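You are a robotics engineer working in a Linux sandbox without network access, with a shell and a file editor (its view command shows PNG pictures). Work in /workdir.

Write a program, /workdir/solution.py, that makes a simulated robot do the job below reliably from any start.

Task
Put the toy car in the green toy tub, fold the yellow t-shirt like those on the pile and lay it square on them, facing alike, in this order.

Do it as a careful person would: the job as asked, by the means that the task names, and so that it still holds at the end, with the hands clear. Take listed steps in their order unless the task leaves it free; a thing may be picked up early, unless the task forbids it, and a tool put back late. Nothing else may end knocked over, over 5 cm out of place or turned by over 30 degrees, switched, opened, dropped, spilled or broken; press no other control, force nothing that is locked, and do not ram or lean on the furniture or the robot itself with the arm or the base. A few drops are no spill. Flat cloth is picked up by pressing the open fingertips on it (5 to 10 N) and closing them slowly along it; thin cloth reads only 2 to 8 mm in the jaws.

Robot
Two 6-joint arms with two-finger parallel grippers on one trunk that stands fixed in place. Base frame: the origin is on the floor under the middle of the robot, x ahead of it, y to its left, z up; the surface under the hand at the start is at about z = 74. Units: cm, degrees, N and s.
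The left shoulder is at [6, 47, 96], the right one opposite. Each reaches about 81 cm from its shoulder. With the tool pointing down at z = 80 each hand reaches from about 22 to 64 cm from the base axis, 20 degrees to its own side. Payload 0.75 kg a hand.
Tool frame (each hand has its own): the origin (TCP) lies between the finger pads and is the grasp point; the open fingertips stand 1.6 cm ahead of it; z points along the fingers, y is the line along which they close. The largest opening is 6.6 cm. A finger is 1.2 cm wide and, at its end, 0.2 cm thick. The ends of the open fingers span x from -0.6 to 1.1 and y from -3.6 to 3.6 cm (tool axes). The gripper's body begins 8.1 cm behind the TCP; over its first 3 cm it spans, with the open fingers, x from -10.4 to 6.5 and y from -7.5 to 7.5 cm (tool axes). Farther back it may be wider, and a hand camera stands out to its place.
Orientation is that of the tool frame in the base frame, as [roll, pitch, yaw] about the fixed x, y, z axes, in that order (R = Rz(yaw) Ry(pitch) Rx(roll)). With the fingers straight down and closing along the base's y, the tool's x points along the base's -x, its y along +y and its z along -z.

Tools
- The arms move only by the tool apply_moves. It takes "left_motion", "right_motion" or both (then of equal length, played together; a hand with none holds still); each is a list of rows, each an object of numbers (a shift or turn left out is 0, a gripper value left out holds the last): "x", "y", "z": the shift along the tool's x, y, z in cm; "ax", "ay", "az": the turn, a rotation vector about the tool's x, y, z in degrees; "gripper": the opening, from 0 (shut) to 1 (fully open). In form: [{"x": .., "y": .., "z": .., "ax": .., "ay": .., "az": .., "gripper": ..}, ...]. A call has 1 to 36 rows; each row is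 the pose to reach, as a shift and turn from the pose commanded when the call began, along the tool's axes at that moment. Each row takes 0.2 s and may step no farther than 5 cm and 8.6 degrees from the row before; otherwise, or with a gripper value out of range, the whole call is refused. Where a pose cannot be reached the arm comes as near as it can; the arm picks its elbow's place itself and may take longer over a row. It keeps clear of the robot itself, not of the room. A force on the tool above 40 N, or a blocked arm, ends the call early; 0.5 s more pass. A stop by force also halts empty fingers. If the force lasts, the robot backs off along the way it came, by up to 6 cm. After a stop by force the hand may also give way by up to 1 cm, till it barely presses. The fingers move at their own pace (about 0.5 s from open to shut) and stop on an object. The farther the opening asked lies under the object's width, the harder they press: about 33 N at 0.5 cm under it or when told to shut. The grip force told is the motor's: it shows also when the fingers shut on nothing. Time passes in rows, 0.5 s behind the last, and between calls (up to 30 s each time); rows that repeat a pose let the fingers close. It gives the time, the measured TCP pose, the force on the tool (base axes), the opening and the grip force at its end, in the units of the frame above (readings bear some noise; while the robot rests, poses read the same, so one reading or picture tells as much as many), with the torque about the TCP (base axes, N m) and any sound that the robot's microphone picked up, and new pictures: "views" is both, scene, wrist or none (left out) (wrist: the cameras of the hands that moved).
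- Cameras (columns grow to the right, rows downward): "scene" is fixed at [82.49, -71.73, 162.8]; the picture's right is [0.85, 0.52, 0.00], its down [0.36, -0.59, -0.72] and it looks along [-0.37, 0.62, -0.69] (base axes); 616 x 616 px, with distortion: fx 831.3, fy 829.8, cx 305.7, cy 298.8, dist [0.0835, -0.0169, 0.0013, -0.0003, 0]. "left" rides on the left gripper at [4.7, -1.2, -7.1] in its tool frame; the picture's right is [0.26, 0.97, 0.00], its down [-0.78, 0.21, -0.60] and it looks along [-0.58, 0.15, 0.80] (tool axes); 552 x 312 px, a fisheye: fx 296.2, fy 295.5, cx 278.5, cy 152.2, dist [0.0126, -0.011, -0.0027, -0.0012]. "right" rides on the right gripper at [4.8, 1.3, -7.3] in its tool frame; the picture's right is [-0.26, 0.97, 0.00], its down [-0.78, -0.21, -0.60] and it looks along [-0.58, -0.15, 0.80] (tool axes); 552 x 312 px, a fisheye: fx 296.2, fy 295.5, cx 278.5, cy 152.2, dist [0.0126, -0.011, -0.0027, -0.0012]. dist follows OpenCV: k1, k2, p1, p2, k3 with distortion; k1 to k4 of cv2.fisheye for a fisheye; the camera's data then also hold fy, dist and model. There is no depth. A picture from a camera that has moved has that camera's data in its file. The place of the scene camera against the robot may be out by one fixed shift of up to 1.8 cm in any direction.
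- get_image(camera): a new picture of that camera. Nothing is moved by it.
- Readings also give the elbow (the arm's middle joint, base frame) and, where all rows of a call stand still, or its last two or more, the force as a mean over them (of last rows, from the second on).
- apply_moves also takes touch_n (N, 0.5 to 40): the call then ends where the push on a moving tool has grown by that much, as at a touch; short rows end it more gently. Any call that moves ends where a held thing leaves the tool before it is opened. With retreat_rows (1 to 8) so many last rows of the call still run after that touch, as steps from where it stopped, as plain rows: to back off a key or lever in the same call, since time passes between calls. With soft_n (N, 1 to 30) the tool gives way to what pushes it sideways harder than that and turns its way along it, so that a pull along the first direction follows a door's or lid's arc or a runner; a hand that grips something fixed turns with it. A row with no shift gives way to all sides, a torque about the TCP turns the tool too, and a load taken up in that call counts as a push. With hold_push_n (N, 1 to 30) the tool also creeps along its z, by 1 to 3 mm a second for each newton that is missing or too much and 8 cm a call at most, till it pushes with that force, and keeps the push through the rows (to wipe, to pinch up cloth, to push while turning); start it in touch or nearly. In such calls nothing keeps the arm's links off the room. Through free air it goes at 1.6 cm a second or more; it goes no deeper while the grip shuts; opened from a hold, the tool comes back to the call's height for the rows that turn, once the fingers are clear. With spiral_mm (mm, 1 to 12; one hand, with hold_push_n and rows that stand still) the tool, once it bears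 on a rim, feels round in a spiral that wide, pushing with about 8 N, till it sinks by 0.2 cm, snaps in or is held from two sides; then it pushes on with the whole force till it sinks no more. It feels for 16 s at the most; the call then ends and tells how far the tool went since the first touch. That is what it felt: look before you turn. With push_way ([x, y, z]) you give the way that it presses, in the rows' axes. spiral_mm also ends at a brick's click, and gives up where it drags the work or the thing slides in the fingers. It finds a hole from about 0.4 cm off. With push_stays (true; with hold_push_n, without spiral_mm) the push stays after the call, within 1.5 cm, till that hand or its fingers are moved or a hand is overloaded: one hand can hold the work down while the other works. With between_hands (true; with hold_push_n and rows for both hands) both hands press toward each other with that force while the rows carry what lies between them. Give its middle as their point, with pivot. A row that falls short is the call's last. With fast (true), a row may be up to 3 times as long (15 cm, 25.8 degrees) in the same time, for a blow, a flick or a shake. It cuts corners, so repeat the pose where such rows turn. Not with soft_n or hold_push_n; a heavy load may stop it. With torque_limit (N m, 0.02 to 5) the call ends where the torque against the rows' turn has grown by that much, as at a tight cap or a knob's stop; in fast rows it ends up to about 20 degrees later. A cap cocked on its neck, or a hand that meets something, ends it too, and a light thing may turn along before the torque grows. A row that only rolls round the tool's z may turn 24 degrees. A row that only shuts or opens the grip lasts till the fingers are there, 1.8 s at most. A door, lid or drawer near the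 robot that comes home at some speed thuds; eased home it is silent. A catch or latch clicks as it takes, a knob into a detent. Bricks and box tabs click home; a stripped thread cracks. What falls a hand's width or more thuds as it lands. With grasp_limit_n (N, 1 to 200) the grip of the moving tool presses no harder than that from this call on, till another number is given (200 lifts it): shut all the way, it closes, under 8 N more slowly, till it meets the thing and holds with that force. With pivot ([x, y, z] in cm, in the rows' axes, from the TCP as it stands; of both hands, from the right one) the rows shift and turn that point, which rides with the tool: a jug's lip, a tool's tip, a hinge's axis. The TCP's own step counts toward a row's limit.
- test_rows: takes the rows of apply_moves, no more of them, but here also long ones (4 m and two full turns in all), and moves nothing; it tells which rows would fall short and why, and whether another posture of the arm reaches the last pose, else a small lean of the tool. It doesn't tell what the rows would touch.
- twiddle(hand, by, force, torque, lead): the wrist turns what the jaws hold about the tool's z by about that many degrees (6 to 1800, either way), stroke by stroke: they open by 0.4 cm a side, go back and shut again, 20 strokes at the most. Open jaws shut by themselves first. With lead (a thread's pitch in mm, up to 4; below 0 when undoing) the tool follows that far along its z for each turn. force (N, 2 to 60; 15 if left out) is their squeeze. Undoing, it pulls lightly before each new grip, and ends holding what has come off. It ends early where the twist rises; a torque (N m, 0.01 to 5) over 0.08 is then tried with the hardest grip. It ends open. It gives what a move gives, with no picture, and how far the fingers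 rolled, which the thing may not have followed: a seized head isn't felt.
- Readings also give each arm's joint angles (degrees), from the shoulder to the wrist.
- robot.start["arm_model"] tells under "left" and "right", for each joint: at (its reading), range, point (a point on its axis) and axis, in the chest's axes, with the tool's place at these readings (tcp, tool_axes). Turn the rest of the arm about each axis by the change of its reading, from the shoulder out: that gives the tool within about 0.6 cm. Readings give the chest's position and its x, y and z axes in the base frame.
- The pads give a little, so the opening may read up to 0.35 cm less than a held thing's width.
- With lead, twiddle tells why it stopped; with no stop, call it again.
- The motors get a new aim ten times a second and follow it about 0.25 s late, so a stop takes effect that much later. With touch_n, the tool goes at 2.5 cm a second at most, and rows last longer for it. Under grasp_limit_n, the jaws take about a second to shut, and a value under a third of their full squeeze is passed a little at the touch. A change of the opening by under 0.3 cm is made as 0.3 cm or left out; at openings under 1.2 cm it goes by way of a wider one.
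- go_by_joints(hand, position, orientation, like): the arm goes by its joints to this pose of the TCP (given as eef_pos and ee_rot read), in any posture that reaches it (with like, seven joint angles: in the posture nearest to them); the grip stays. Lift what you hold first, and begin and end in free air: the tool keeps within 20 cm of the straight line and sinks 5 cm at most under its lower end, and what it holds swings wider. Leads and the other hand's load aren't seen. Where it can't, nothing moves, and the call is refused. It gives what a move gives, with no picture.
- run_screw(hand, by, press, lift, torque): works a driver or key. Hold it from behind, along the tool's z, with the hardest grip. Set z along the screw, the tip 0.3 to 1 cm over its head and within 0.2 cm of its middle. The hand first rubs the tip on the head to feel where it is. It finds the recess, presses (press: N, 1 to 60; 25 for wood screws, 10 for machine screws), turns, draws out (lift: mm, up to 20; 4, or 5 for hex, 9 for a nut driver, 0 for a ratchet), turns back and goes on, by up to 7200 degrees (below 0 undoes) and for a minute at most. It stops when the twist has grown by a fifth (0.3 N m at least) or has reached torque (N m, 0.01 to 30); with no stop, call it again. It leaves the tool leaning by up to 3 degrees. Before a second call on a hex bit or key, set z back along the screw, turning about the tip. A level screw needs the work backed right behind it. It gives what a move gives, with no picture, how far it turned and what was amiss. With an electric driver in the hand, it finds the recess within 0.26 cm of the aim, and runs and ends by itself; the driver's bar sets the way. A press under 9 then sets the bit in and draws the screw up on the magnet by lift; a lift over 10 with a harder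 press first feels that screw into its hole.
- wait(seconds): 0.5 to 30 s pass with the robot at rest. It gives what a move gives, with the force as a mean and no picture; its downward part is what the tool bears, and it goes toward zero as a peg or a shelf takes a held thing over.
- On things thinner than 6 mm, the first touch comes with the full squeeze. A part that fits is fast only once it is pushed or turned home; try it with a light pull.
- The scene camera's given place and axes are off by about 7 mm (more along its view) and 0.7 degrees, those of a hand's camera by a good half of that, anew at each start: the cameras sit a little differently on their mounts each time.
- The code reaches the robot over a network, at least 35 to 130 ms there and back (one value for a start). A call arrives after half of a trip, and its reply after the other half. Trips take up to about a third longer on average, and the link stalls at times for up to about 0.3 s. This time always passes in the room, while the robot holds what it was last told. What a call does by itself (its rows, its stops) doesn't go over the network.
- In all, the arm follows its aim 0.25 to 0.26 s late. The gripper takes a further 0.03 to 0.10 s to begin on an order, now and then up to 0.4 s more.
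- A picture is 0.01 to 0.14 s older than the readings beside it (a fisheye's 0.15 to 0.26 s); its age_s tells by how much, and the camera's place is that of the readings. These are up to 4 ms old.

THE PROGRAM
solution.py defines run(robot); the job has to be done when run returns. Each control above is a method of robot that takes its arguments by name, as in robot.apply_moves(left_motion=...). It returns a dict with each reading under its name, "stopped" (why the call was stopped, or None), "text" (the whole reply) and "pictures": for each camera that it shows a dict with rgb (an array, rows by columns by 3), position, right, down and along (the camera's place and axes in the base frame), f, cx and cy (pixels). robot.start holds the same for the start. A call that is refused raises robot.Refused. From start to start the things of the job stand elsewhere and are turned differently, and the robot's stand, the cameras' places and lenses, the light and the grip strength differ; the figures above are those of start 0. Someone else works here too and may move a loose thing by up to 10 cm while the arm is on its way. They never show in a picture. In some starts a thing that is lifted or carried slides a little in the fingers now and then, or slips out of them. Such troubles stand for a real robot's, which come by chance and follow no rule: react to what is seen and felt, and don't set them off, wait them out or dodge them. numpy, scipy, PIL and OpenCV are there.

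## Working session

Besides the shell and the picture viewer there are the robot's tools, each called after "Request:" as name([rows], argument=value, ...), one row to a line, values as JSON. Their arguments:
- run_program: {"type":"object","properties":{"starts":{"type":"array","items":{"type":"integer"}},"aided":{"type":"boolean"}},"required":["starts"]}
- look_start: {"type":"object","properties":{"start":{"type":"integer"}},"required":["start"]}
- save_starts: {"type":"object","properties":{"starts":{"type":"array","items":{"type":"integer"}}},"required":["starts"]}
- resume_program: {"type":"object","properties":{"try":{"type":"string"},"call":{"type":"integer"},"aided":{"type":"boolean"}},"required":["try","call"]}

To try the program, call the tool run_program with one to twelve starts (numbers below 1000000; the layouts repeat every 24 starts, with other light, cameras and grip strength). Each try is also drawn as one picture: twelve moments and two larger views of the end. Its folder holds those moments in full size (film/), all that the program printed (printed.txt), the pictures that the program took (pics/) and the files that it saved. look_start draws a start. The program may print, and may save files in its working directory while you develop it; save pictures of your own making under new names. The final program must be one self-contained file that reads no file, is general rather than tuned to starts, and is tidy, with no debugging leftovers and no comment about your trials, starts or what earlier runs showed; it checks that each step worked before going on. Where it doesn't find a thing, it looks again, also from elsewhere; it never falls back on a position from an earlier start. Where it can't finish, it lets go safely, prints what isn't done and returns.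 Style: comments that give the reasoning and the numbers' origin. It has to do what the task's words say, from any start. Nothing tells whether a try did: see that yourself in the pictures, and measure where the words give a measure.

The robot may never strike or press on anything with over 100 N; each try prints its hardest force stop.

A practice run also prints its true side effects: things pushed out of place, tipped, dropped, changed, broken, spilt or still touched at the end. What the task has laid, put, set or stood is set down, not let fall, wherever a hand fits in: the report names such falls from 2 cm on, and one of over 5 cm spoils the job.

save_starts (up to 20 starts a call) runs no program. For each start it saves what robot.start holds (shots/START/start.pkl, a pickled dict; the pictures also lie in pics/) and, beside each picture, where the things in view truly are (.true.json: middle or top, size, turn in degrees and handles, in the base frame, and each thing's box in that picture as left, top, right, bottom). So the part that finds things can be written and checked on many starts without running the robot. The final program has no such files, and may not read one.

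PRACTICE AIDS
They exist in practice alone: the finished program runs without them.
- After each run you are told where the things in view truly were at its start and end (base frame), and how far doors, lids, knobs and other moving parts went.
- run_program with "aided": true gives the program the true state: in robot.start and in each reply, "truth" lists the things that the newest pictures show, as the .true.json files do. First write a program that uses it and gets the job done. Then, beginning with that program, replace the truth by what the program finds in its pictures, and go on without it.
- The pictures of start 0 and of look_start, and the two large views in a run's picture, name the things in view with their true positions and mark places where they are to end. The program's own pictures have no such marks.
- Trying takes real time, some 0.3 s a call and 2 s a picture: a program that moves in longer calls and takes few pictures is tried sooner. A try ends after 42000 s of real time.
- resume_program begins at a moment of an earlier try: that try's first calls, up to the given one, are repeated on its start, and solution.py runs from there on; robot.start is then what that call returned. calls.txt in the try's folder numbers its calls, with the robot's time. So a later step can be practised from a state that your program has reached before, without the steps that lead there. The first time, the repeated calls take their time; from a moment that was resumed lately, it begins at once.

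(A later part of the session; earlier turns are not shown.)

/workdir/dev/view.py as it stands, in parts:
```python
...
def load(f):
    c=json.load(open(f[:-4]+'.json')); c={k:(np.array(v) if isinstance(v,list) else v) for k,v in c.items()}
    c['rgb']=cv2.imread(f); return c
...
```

View /workdir/dev/s.jpg

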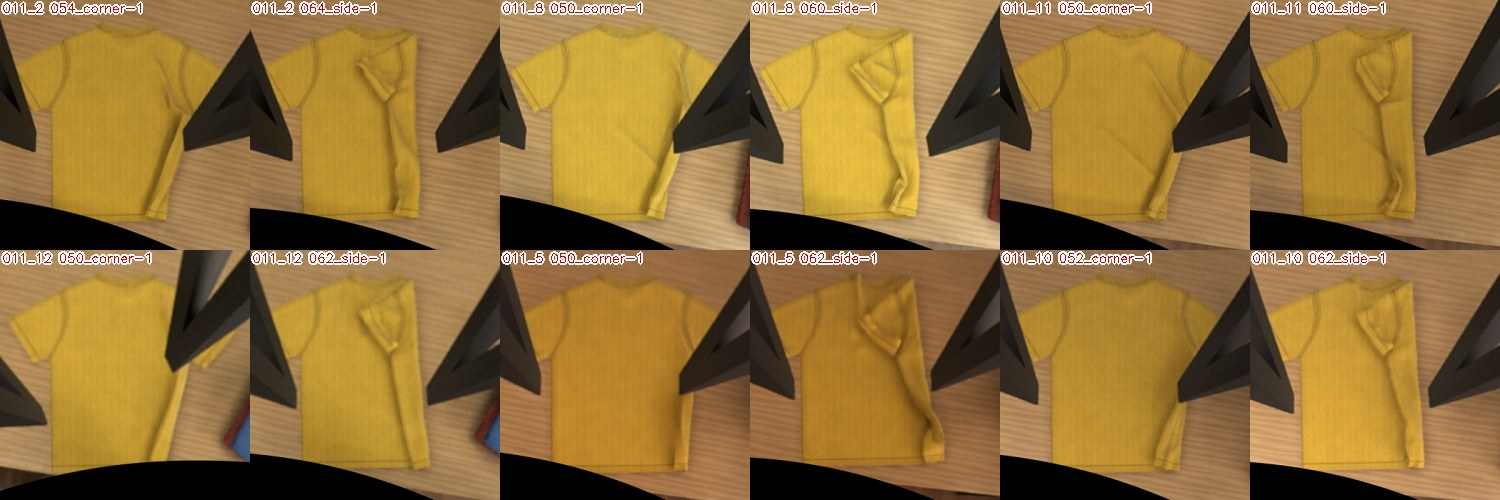

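```bash
cd /workdir
python3 - <<'E'
import json,numpy as np
for n in range(24):
    T={}
    for c in('scene','left','right'):
        for t in json.load(open(f'/workdir/shots/{n}/pics/000_{c}.true.json'))['things']: T[t['name']]=t
    t=T['yellow t-shirt']; c=np.array(t['own_corners'])[:,:2]; o=(c[0]+c[1])/2; u=np.array(t['neck'][:2])-o; u/=np.linalg.norm(u); v=np.array([-u[1],u[0]])
    R=np.array([6,-47]); L=np.array([6,47]); d=lambda a,b,S=R: round(float(np.linalg.norm(o+a*u+b*v-S)))
    p=T.get('folded blue t-shirt'); tub=T['green toy tub']
    print(n,o.round(0),round(np.degrees(np.arctan2(u[1],u[0]))),'Lcuff',d(27.5,20),'(left arm',d(27.5,20,L),') Rend',d(29,0),'hemend',d(35,0),'pile',(p['centre'][:2],p['yaw']+90) if p else None,'tub',tub['centre'][:2])
E
```

```text
0 [ 30. -27.] 7 Lcuff 65 (left arm 70 ) Rend 58 hemend 64 pile None tub [56.8, 14.3]
1 [ 34. -21.] 7 Lcuff 72 (left arm 69 ) Rend 64 hemend 70 pile None tub [65.0, 18.6]
2 [ 26. -28.] 9 Lcuff 62 (left arm 68 ) Rend 54 hemend 60 pile None tub [47.3, 14.6]
3 [ 25. -27.] 7 Lcuff 62 (left arm 67 ) Rend 54 hemend 59 pile ([44.7, -66.3], 18.0) tub [43.2, 8.4]
4 [ 30. -22.] 7 Lcuff 69 (left arm 67 ) Rend 60 hemend 66 pile None tub [48.1, 13.2]
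5 [ 35. -22.] 7 Lcuff 73 (left arm 71 ) Rend 65 hemend 70 pile None tub [64.2, 23.7]
6 [ 36. -31.] 7 Lcuff 67 (left arm 77 ) Rend 62 hemend 68 pile None tub [49.0, -1.8]
7 [ 35. -22.] 7 Lcuff 73 (left arm 71 ) Rend 65 hemend 70 pile None tub [49.7, 20.3]
8 [ 25. -27.] 7 Lcuff 62 (left arm 67 ) Rend 54 hemend 59 pile None tub [48.9, 13.0]
9 [ 27. -27.] 6 Lcuff 63 (left arm 69 ) Rend 55 hemend 61 pile None tub [56.8, 15.8]
10 [ 37. -27.] 6 Lcuff 70 (left arm 76 ) Rend 64 hemend 70 pile None tub [54.1, 12.2]
11 [ 24. -33.] 6 Lcuff 57 (left arm 72 ) Rend 50 hemend 56 pile None tub [55.3, 9.3]
12 [ 25. -17.] 7 Lcuff 69 (left arm 60 ) Rend 59 hemend 64 pile ([40.0, -51.6], -21.0) tub [49.9, 28.8]
13 [ 25. -27.] 7 Lcuff 62 (left arm 67 ) Rend 54 hemend 59 pile None tub [49.7, 11.8]
14 [ 35. -27.] 7 Lcuff 69 (left arm 74 ) Rend 62 hemend 68 pile None tub [46.3, 10.5]
15 [ 30. -22.] 7 Lcuff 69 (left arm 67 ) Rend 60 hemend 66 pile None tub [46.3, 15.7]
16 [ 25. -32.] 7 Lcuff 58 (left arm 71 ) Rend 51 hemend 57 pile ([41.4, -64.3], -5.0) tub [56.4, 10.5]
17 [ 33. -28.] 11 Lcuff 66 (left arm 71 ) Rend 60 hemend 66 pile None tub [49.0, 10.8]
18 [ 30. -22.] 7 Lcuff 69 (left arm 67 ) Rend 60 hemend 66 pile None tub [61.2, 23.3]
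19 [ 32. -25.] 6 Lcuff 67 (left arm 71 ) Rend 60 hemend 65 pile None tub [56.4, 13.9]
20 [ 35. -22.] 7 Lcuff 73 (left arm 71 ) Rend 65 hemend 70 pile None tub [59.2, 24.4]
21 [ 25. -17.] 7 Lcuff 69 (left arm 60 ) Rend 59 hemend 64 pile None tub [48.9, 27.4]
22 [ 30. -27.] 7 Lcuff 65 (left arm 70 ) Rend 58 hemend 64 pile ([49.7, -69.2], 13.0) tub [57.2, 11.8]
23 [ 25. -28.] 10 Lcuff 61 (left arm 66 ) Rend 53 hemend 59 pile None tub [49.0, 14.5]
```

```bash
cd /workdir && ls -la . dev dev/src dev/x
```

```text
.:
total 100
drwxr-xr-x  7 agent agent  4096 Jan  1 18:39 .
drwxr-xr-x 22 root  root   4096 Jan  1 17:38 ..
drwxr-xr-x  4 agent agent  4096 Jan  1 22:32 dev
drwxr-xr-x  2 agent agent  4096 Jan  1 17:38 pics
drwxr-xr-x 56 agent agent  4096 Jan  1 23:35 runs
drwxr-xr-x 30 agent agent  4096 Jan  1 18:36 shots
-rw-r--r--  1 agent agent 62882 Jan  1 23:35 solution.py
drwxr-xr-x  3 agent agent  4096 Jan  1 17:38 start0

dev:
total 2804
drwxr-xr-x 4 agent agent   4096 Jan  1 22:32 .
drwxr-xr-x 7 agent agent   4096 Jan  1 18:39 ..
-rw-r--r-- 1 agent agent    387 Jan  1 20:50 build.py
-rw-r--r-- 1 agent agent   1489 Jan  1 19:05 cam.py
-rw-r--r-- 1 agent agent 206922 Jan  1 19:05 camfits.pkl
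-rw-r--r-- 1 agent agent    522 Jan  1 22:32 dry.py
-rw-r--r-- 1 agent agent   1545 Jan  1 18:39 e1.py
-rw-r--r-- 1 agent agent   1284 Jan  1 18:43 e2.py
-rw-r--r-- 1 agent agent   1659 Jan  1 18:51 e3.py
-rw-r--r-- 1 agent agent   1193 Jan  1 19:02 e4.py
-rw-r--r-- 1 agent agent   4374 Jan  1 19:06 e5.py
-rw-r--r-- 1 agent agent   2166 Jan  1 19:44 e6.py
-rw-r--r-- 1 agent agent   2474 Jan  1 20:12 e7.py
-rw-r--r-- 1 agent agent   5003 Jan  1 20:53 fake.py
-rw-r--r-- 1 agent agent   2322 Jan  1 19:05 fit0.py
-rw-r--r-- 1 agent agent    702 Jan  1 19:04 kin.py
-rw-r--r-- 1 agent agent   8083 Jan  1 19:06 lib0.py
-rw-r--r-- 1 agent agent   1638 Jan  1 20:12 lib1.py
-rw-r--r-- 1 agent agent 794071 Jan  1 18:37 m0.jpg
-rw-r--r-- 1 agent agent 797718 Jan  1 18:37 m1.jpg
-rw-r--r-- 1 agent agent 802495 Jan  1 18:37 m2.jpg
-rw-r--r-- 1 agent agent    596 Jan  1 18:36 mont.py
-rw-r--r-- 1 agent agent   1035 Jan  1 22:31 row.py
-rw-r--r-- 1 agent agent 140191 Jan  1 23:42 s.jpg
-rw-r--r-- 1 agent agent    778 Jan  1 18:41 sheet.py
drwxr-xr-x 2 agent agent   4096 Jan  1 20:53 src
-rw-r--r-- 1 agent agent   1487 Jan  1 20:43 top.py
-rw-r--r-- 1 agent agent   1106 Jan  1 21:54 tops.py
-rw-r--r-- 1 agent agent   1492 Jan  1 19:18 view.py
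drwxr-xr-x 2 agent agent   4096 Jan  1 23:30 x
-rwxr-xr-x 1 agent agent    242 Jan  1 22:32 x2.sh
-rw-r--r-- 1 agent agent   1036 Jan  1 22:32 xb.py

dev/src:
total 72
drwxr-xr-x 2 agent agent  4096 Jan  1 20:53 .
drwxr-xr-x 4 agent agent  4096 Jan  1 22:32 ..
-rw-r--r-- 1 agent agent  4947 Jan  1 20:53 a_geometry.py
-rw-r--r-- 1 agent agent 12008 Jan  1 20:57 b_arm.py
-rw-r--r-- 1 agent agent 10338 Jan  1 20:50 c_vision.py
-rw-r--r-- 1 agent agent  7318 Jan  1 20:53 d_car.py
-rw-r--r-- 1 agent agent 15253 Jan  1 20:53 e_shirt.py
-rw-r--r-- 1 agent agent  1504 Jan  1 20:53 f_run.py
-rw-r--r-- 1 agent agent  2473 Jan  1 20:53 z_dev.py

dev/x:
total 32
drwxr-xr-x 2 agent agent 4096 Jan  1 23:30 .
drwxr-xr-x 4 agent agent 4096 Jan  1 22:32 ..
-rw-r--r-- 1 agent agent 2254 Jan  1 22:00 base.py
-rw-r--r-- 1 agent agent  917 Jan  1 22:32 f1.py
-rw-r--r-- 1 agent agent 2529 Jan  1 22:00 h1.py
-rw-r--r-- 1 agent agent 2477 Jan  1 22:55 h2.py
-rw-r--r-- 1 agent agent 2530 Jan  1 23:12 h3.py
-rw-r--r-- 1 agent agent 1460 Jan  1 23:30 s1.py
```

```bash
cd /workdir && cat dev/src/a_geometry.py dev/src/b_arm.py
```

```text
"""Put the toy car in the tub, fold the yellow t-shirt and lay it on the pile.

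The left hand moves the car. The right hand does all the cloth work, since it alone
reaches both the shirt and the pile. The shirt lies face down, so its sides and then
its hem are folded onto its back, and the packet is turned over on its way to the pile.
Lengths are in cm and angles in degrees.
"""
import cv2
import numpy as np
from scipy.optimize import least_squares
from scipy.spatial.transform import Rotation
from scipy.stats import theilslopes

UP = np.array([0.0, 0.0, 1.0])
TABLE = 74.0        # height of the work top, from the robot's description
TIP = 1.6           # the fingertips stand this far ahead of the TCP
JAWS = 6.6          # the largest opening


class Unfinished(Exception):
    """A step could not be done; the message tells why."""


# ---------------------------------------------------------------- geometry

def unit(vector):
    vector = np.asarray(vector, float)
    return vector / np.linalg.norm(vector)


def wrap(angle, period=360.0):
    return (angle + period / 2) % period - period / 2


def heading(yaw):
    return np.array([np.cos(np.radians(yaw)), np.sin(np.radians(yaw)), 0.0])


def azimuth(vector):
    return np.degrees(np.arctan2(vector[1], vector[0]))


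def turned(rotvec):
    return Rotation.from_rotvec(rotvec).as_matrix()


def spin(axis, angle):
    return turned(unit(axis) * np.radians(angle))


def tool(yaw, lean=0.0, roll=0.0):
    """Tool axes with the fingers down and the jaws closing across the azimuth `yaw`.

    `lean` points the fingers toward that azimuth, `roll` toward its left.
    """
    return spin(UP, yaw) @ spin([1, 0, 0], roll) @ spin([0, -1, 0], lean) @ np.diag([-1.0, 1.0, -1.0])


class Frame:
    """A flat frame on the table: `a` runs along the azimuth `yaw`, `b` to its left."""

    def __init__(self, origin, yaw):
        self.origin = np.array(origin[:2], float)
        self.yaw = wrap(yaw)
        self.ahead, self.left = heading(yaw), heading(yaw + 90)
        self.axes = np.array([self.ahead[:2], self.left[:2]])

    def at(self, a, b, z=TABLE):
        return np.append(self.origin + np.array([a, b]) @ self.axes, z)

    def local(self, points):
        return (np.asarray(points)[..., :2] - self.origin) @ self.axes.T

    def moved(self, a, b, turn=0.0):
        return Frame(self.at(a, b), self.yaw + turn)


def mirrored(half):
    """The closed outline, counter-clockwise, whose left half (b >= 0) is given from near to far."""
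    half = np.array(half, float)
    return np.vstack([half * [1, -1], half[::-1]])


def segments(chain):
    """Starts, spans and outward normals of the pieces of a counter-clockwise chain of points."""
    starts, spans = chain[:-1], np.diff(chain, axis=0)
    real = np.linalg.norm(spans, axis=1) > 1e-6
    starts, spans = starts[real], spans[real]
    return starts, spans, spans[:, ::-1] * [1, -1] / np.linalg.norm(spans, axis=1)[:, None]


def nearest_pieces(chain, points, normals):
    """For each edge point: distance to the nearest piece that faces its way, that piece's
    normal, and the offset along this normal."""
    starts, spans, outward = segments(chain)
    offsets = points[:, None] - starts
    share = np.clip((offsets * spans).sum(2) / (spans ** 2).sum(1), 0, 1)
    distance = np.linalg.norm(offsets - share[..., None] * spans, axis=2)
    distance[normals @ outward.T < 0.7] += 100.0        # over 45 degrees apart: another edge
    rows, piece = np.arange(len(points)), distance.argmin(1)
    return distance[rows, piece], outward[piece], (offsets[rows, piece] * outward[piece]).sum(1)


def register(chain, edge, frame, gate=5.0):
    """Shift and turn `frame` until `chain` lies on the seen edge.

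    Returns the frame and the share of the chain's length that has seen edge on it.
    """
    points, normals = edge
    if len(points) < 10:
        return frame, 0.0
    middle = chain.mean(0)
    for reach in np.geomspace(gate, 0.8, 12):           # narrow the gate as the fit settles
        local = frame.local(points)
        distance, outward, offset = nearest_pieces(chain, local, normals @ frame.axes.T)
        weight = (distance < reach) / (1 + (2 * offset / reach) ** 2)
        lever = local - middle
        slopes = np.c_[outward, lever[:, 0] * outward[:, 1] - lever[:, 1] * outward[:, 0]]
        damping = np.diag([2.0, 2.0, 100.0])            # what no edge shows stays as it was
        a, b, turn = np.linalg.solve(slopes.T * weight @ slopes + damping, slopes.T @ (weight * offset))
        frame = frame.moved(*(middle + [a, b]), np.degrees(turn)).moved(*-middle)
    starts, spans, _ = segments(chain)
    marks = np.vstack([start + span * np.arange(0, 1, 0.5 / np.linalg.norm(span))[:, None]
                       for start, span in zip(starts, spans)])
    gaps = np.linalg.norm(marks[:, None] - frame.local(points), axis=2).min(1)
    return frame, float((gaps < 0.8).mean())


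# ---------------------------------------------------------------- arms

class Arm:
    """One arm. Poses are (fingertip point, tool axes) as they truly are in the room.

    The readings come from the motors and are some degrees off. `fault` holds the offsets of
    the six joints, the hand camera's shift and turn on its mount, and a shift of the whole
    arm; `calibrate` finds them, and every pose is converted with them.
    """

    # How large these faults are expected to be. The wrist's are the "2 to 6 degrees" of the
    # robot's description; the others keep the fingertips within its "some millimetres".
    spread = np.array([0.7, 0.7, 1.0, 2.5, 3.0, 3.0] + [0.3] * 3 + [0.4] * 3 + [0.35, 0.35, 0.7])

    def __init__(self, robot, side):
        self.robot, self.side, self.reply = robot, side, robot.start
        model = robot.start["arm_model"][side]
        joints = np.array(model["point"], float)
        self.shoulder = joints[1] + robot.start["chest position"]
        self.upper = np.linalg.norm(joints[3] - joints[1])
        self.fore = np.linalg.norm(joints[5] - joints[3])
        self.hand = np.linalg.norm(model["tcp"] - joints[5]) + TIP
        self.fault = np.zeros(15)
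        self.aim = self.reading()       # rows count from the commanded pose, so keep track of it
        self.grip = 1.0
        tip, axes = self.aim
        self.lens = axes.T @ (robot.start["pictures"][side]["position"] - tip)
        # The joints' offsets leave the fingertips about right in the middle of the work space.
        middle = np.array([45.0, self.shoulder[1] / 2, 85.0])
        _, hinges, pivots = self.posture(middle, tool(0))
        self.neutral = np.cross(hinges, middle - pivots).T

    # -- kinematics

    def posture(self, tip, axes):
        """(span to the wrist, forearm roll, wrist pitch, hand roll), joint axes, points on them."""
        wrist = tip - self.hand * axes[:, 2]
        out = wrist - self.shoulder
        span = np.linalg.norm(out)
        level = unit(out * [1, 1, 0])
        across = np.cross(UP, level)
        cosine = (self.upper ** 2 + span ** 2 - self.fore ** 2) / (2 * self.upper * span)
        rise = np.arcsin(out[2] / span) + np.arccos(np.clip(cosine, -1, 1))
        elbow = self.shoulder + self.upper * (np.cos(rise) * level + np.sin(rise) * UP)
        fore, fingers = unit(wrist - elbow), axes[:, 2]
        hinge = unit(np.cross(fore, fingers) + 1e-9 * across)
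        angles = np.degrees([np.arctan2(np.cross(across, hinge) @ fore, across @ hinge),
                             np.arccos(np.clip(fore @ fingers, -1, 1)),
                             np.arctan2(np.cross(hinge, axes[:, 1]) @ fingers, hinge @ axes[:, 1])])
        return ((span, *angles), np.array([UP, across, across, fore, hinge, fingers]),
                np.array([self.shoulder, self.shoulder, elbow, wrist, wrist, wrist]))

    def gain(self, pose, camera=None):
        """The matrix from `fault` to the shift and turn of the fingertips, or of the camera."""
        _, hinges, pivots = self.posture(*pose)
        point = pose[0] if camera is None else camera
        gain = np.zeros((6, 15))
        gain[:3, :6] = np.radians(np.cross(hinges, point - pivots).T - self.neutral)
        gain[3:, :6] = np.radians(hinges.T)
        gain[:3, 12:] = np.eye(3)
        if camera is not None:
            gain[:3, 6:9], gain[3:, 9:12] = pose[1], np.radians(pose[1])
        return gain

    def convert(self, pose, sign):
        """From a pose as read to the true one (sign 1), or back (sign -1)."""
        error = sign * self.gain(pose) @ self.fault
        return pose[0] + error[:3], turned(error[3:]) @ pose[1]

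    def reaches(self, tip, axes, span=58.0):
        """Whether the pose is well inside the joints' ranges. The arm is 60.6 long to the
        wrist; near that stretch it sags, and its reckoned force nears the 40 N stop."""
        (length, fore_roll, pitch, hand_roll), _, _ = self.posture(*self.convert((tip, axes), -1))
        return 14 < length < span and 12 < pitch < 118 and abs(fore_roll) < 140 and abs(hand_roll) < 165

    def tilted(self, tip, axes, span=58.0):
        """The least lean from or toward the shoulder that brings the pose in reach, and that pose."""
        across = heading(azimuth(tip - self.shoulder) - 90)
        for lean in sorted(range(-44, 90, 2), key=abs):
            if self.reaches(tip, spin(across, lean) @ axes, span):
                return abs(lean), (tip, spin(across, lean) @ axes)
        return np.inf, None

    def stance(self, tip, yaw, roll=0.0):
        """The pose at `tip`, leaning no more than the reach asks. Far out, the hand gives up
        its roll rather than lean by more than 50 degrees."""
        options = [self.tilted(tip, tool(yaw, 0, roll * share), 59 - share) for share in np.linspace(1, 0, 6)]
        pose = min(options, key=lambda option: max(option[0], 50))[1]
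        if pose is None:
            raise Unfinished("the %s hand doesn't reach %s" % (self.side, np.round(tip)))
        return pose

    def level_stance(self, tip, yaw):
        """As `stance`, with both fingertips at one height; if need be the jaws give up some of
        their yaw for it. Beyond 45 degrees of lean the gripper's body would near the table."""
        radial = wrap(azimuth(tip - self.shoulder) - yaw, 180)
        for share in np.linspace(0, 1, 5):
            for lean in sorted(range(-44, 45, 2), key=abs):
                axes = tool(yaw + share * radial, lean)
                if self.reaches(tip, axes, 58 + share):
                    return tip, axes
        raise Unfinished("the %s hand doesn't reach %s" % (self.side, np.round(tip)))

    # -- readings

    def reading(self):
        axes = Rotation.from_euler("xyz", self.reply[self.side + "_ee_rot"], degrees=True).as_matrix()
        return np.array(self.reply[self.side + "_eef_pos"], float) + TIP * axes[:, 2], axes

    def pose(self):
        return self.convert(self.reading(), 1)

    def goal(self):
        return self.convert(self.aim, 1)

    def opening(self):
        return self.reply[self.side + "_opening"]

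    def squeeze(self):
        return self.reply[self.side + "_grasp_force"]

    # -- moves

    def send(self, poses, **options):
        """One call through poses given as read. Returns whether it ran to its end."""
        tip, axes = self.aim
        rows = []
        for point, turn in poses:
            shift = axes.T @ (point - tip) - TIP * (axes.T @ turn[:, 2] - UP)
            rotvec = np.degrees(Rotation.from_matrix(axes.T @ turn).as_rotvec())
            values = [*shift, *rotvec, self.grip]
            rows.append(dict(zip(("x", "y", "z", "ax", "ay", "az", "gripper"), map(float, values))))
        self.reply = self.robot.apply_moves(**{self.side + "_motion": rows}, **options)
        dev_call(self, poses[-1], options)  #DEV
        self.aim = poses[-1]
        if self.reply["stopped"] or "out of reach" in self.reply["text"]:
            self.aim = self.reading()
            return False
        if "hold_push_n" in options:    # the aim has crept to about 0.8 under the hand
            self.aim = np.append(self.aim[0][:2], self.reading()[0][2] - 0.8), self.aim[1]
        return True

    def move(self, *poses, opening=None, step=4.0, turn=7.0, rest=0, **options):
        """Go through the poses on straight lines, by `step` cm and `turn` degrees a row at most."""
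        if opening is not None:
            self.grip = min(1.0, opening / JAWS)
        rows, (tip, axes) = [], self.aim
        for pose in poses:
            to_tip, to_axes = self.convert(pose, -1)
            rotvec = Rotation.from_matrix(axes.T @ to_axes).as_rotvec()
            count = int(np.ceil(max(np.linalg.norm(to_tip - tip) / step,
                                    np.degrees(np.linalg.norm(rotvec)) / turn, 1e-6)))
            rows += [(tip + (to_tip - tip) * k, axes @ turned(rotvec * k))
                     for k in np.arange(1, count + 1) / count]
            tip, axes = to_tip, to_axes
        rows += [(tip, axes)] * rest
        return all(self.send(rows[i:i + 36], **options) for i in range(0, len(rows), 36))

    def stay(self, rows, opening=None, **options):
        return self.move(opening=opening, rest=rows, **options)

    def pushing(self, force):
        """The options for a push straight down."""
        return dict(hold_push_n=force, push_way=[float(v) for v in self.aim[1].T @ -UP])

    def shortfall(self, tip):
        """What friction and sag have left between the fingertips and `tip`."""
        return tip - self.pose()[0]

    def travel(self, pose, opening=None):
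        """Go to a pose through free air: first up, then over, then down."""
        start, end = self.goal(), pose[0]
        clear = TABLE + 10.0            # over the tub, the pile and the robot's own stand
        way = []
        if start[0][2] < clear - 1 and np.linalg.norm((end - start[0])[:2]) > 3:
            way.append(self.raised(start, clear))
        if end[2] < clear - 1 and np.linalg.norm((end - start[0])[:2]) > 3:
            way.append(self.raised(pose, clear))
        for _ in range(3):              # friction alone can set off a force stop
            if self.move(*way, pose, opening=opening, rest=1):
                return
            way = way[-1:] if end[2] < clear - 1 else []
        raise Unfinished("the %s arm is blocked: %s" % (self.side, self.reply["stopped"]))

    def raised(self, pose, height):
        """The pose lifted to `height`, and drawn toward the shoulder if that keeps it in reach."""
        tip = np.append(pose[0][:2], height)
        inward = unit((self.shoulder - tip) * [1, 1, 0])
        back = next((d for d in range(10) if self.reaches(tip + d * inward, pose[1], 58.5)), 0)
        return tip + back * inward, pose[1]

    # -- looking

    def look(self, target, yaw, distance, slant=0.0):
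        """A picture with `target` between the open fingertips, from about `distance` away and
        `slant` degrees off the vertical, or as near to that as the arm reaches."""
        sight = unit(-self.lens)
        offset = np.degrees(np.arctan2(-sight[0], sight[2]))
        wishes = sorted((nearer + 0.4 * abs(more) + 0.1 * abs(swing), nearer, more, swing)
                        for nearer in np.arange(0, distance / 3, 2)
                        for more in range(-20, 45, 4) for swing in (0, -25, 25))
        for _, nearer, more, swing in wishes:
            axes = tool(yaw + swing, slant + more - offset)
            tip = target - axes @ sight * (distance - nearer - np.linalg.norm(self.lens))
            if tip[0] > 22 and self.reaches(tip, axes, 57.0):   # the robot's stand ends at x = 15
                self.travel((tip, axes), opening=JAWS)
                # A push leaves the commanded height uncertain; here it is seen free of load.
                self.aim = self.aim[0] + 0.5 * UP * (self.reading()[0] - self.aim[0]), self.aim[1]
                return self.picture()
        raise Unfinished("the %s hand can't look at %s" % (self.side, np.round(target)))

    def picture(self):
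        reply = self.robot.get_image(camera=self.side)
        dev_picture(self, reply)  #DEV
        return self.view(reply)

    def view(self, reply):
        picture = reply["pictures"][self.side]
        return View(picture, self, self.gain(self.reading(), np.array(picture["position"])))

    def park(self):
        self.travel(self.stance(np.array([32.0, 0.8 * self.shoulder[1], TABLE + 24]), 0), opening=JAWS)


class SceneCamera:
    """The fixed camera; `fault` is its shift (up to 1.8 + 0.7 cm) and turn (0.7 degrees)."""

    spread = np.array([1.3] * 3 + [0.6] * 3)

    def __init__(self, robot):
        self.robot, self.fault = robot, np.zeros(6)

    def picture(self):
        reply = self.robot.get_image(camera="scene")
        dev_picture(None, reply)  #DEV
        return self.view(reply)

    def view(self, reply):
        return View(reply["pictures"]["scene"], self, np.diag([1.0] * 3 + [np.radians(1)] * 3))
```

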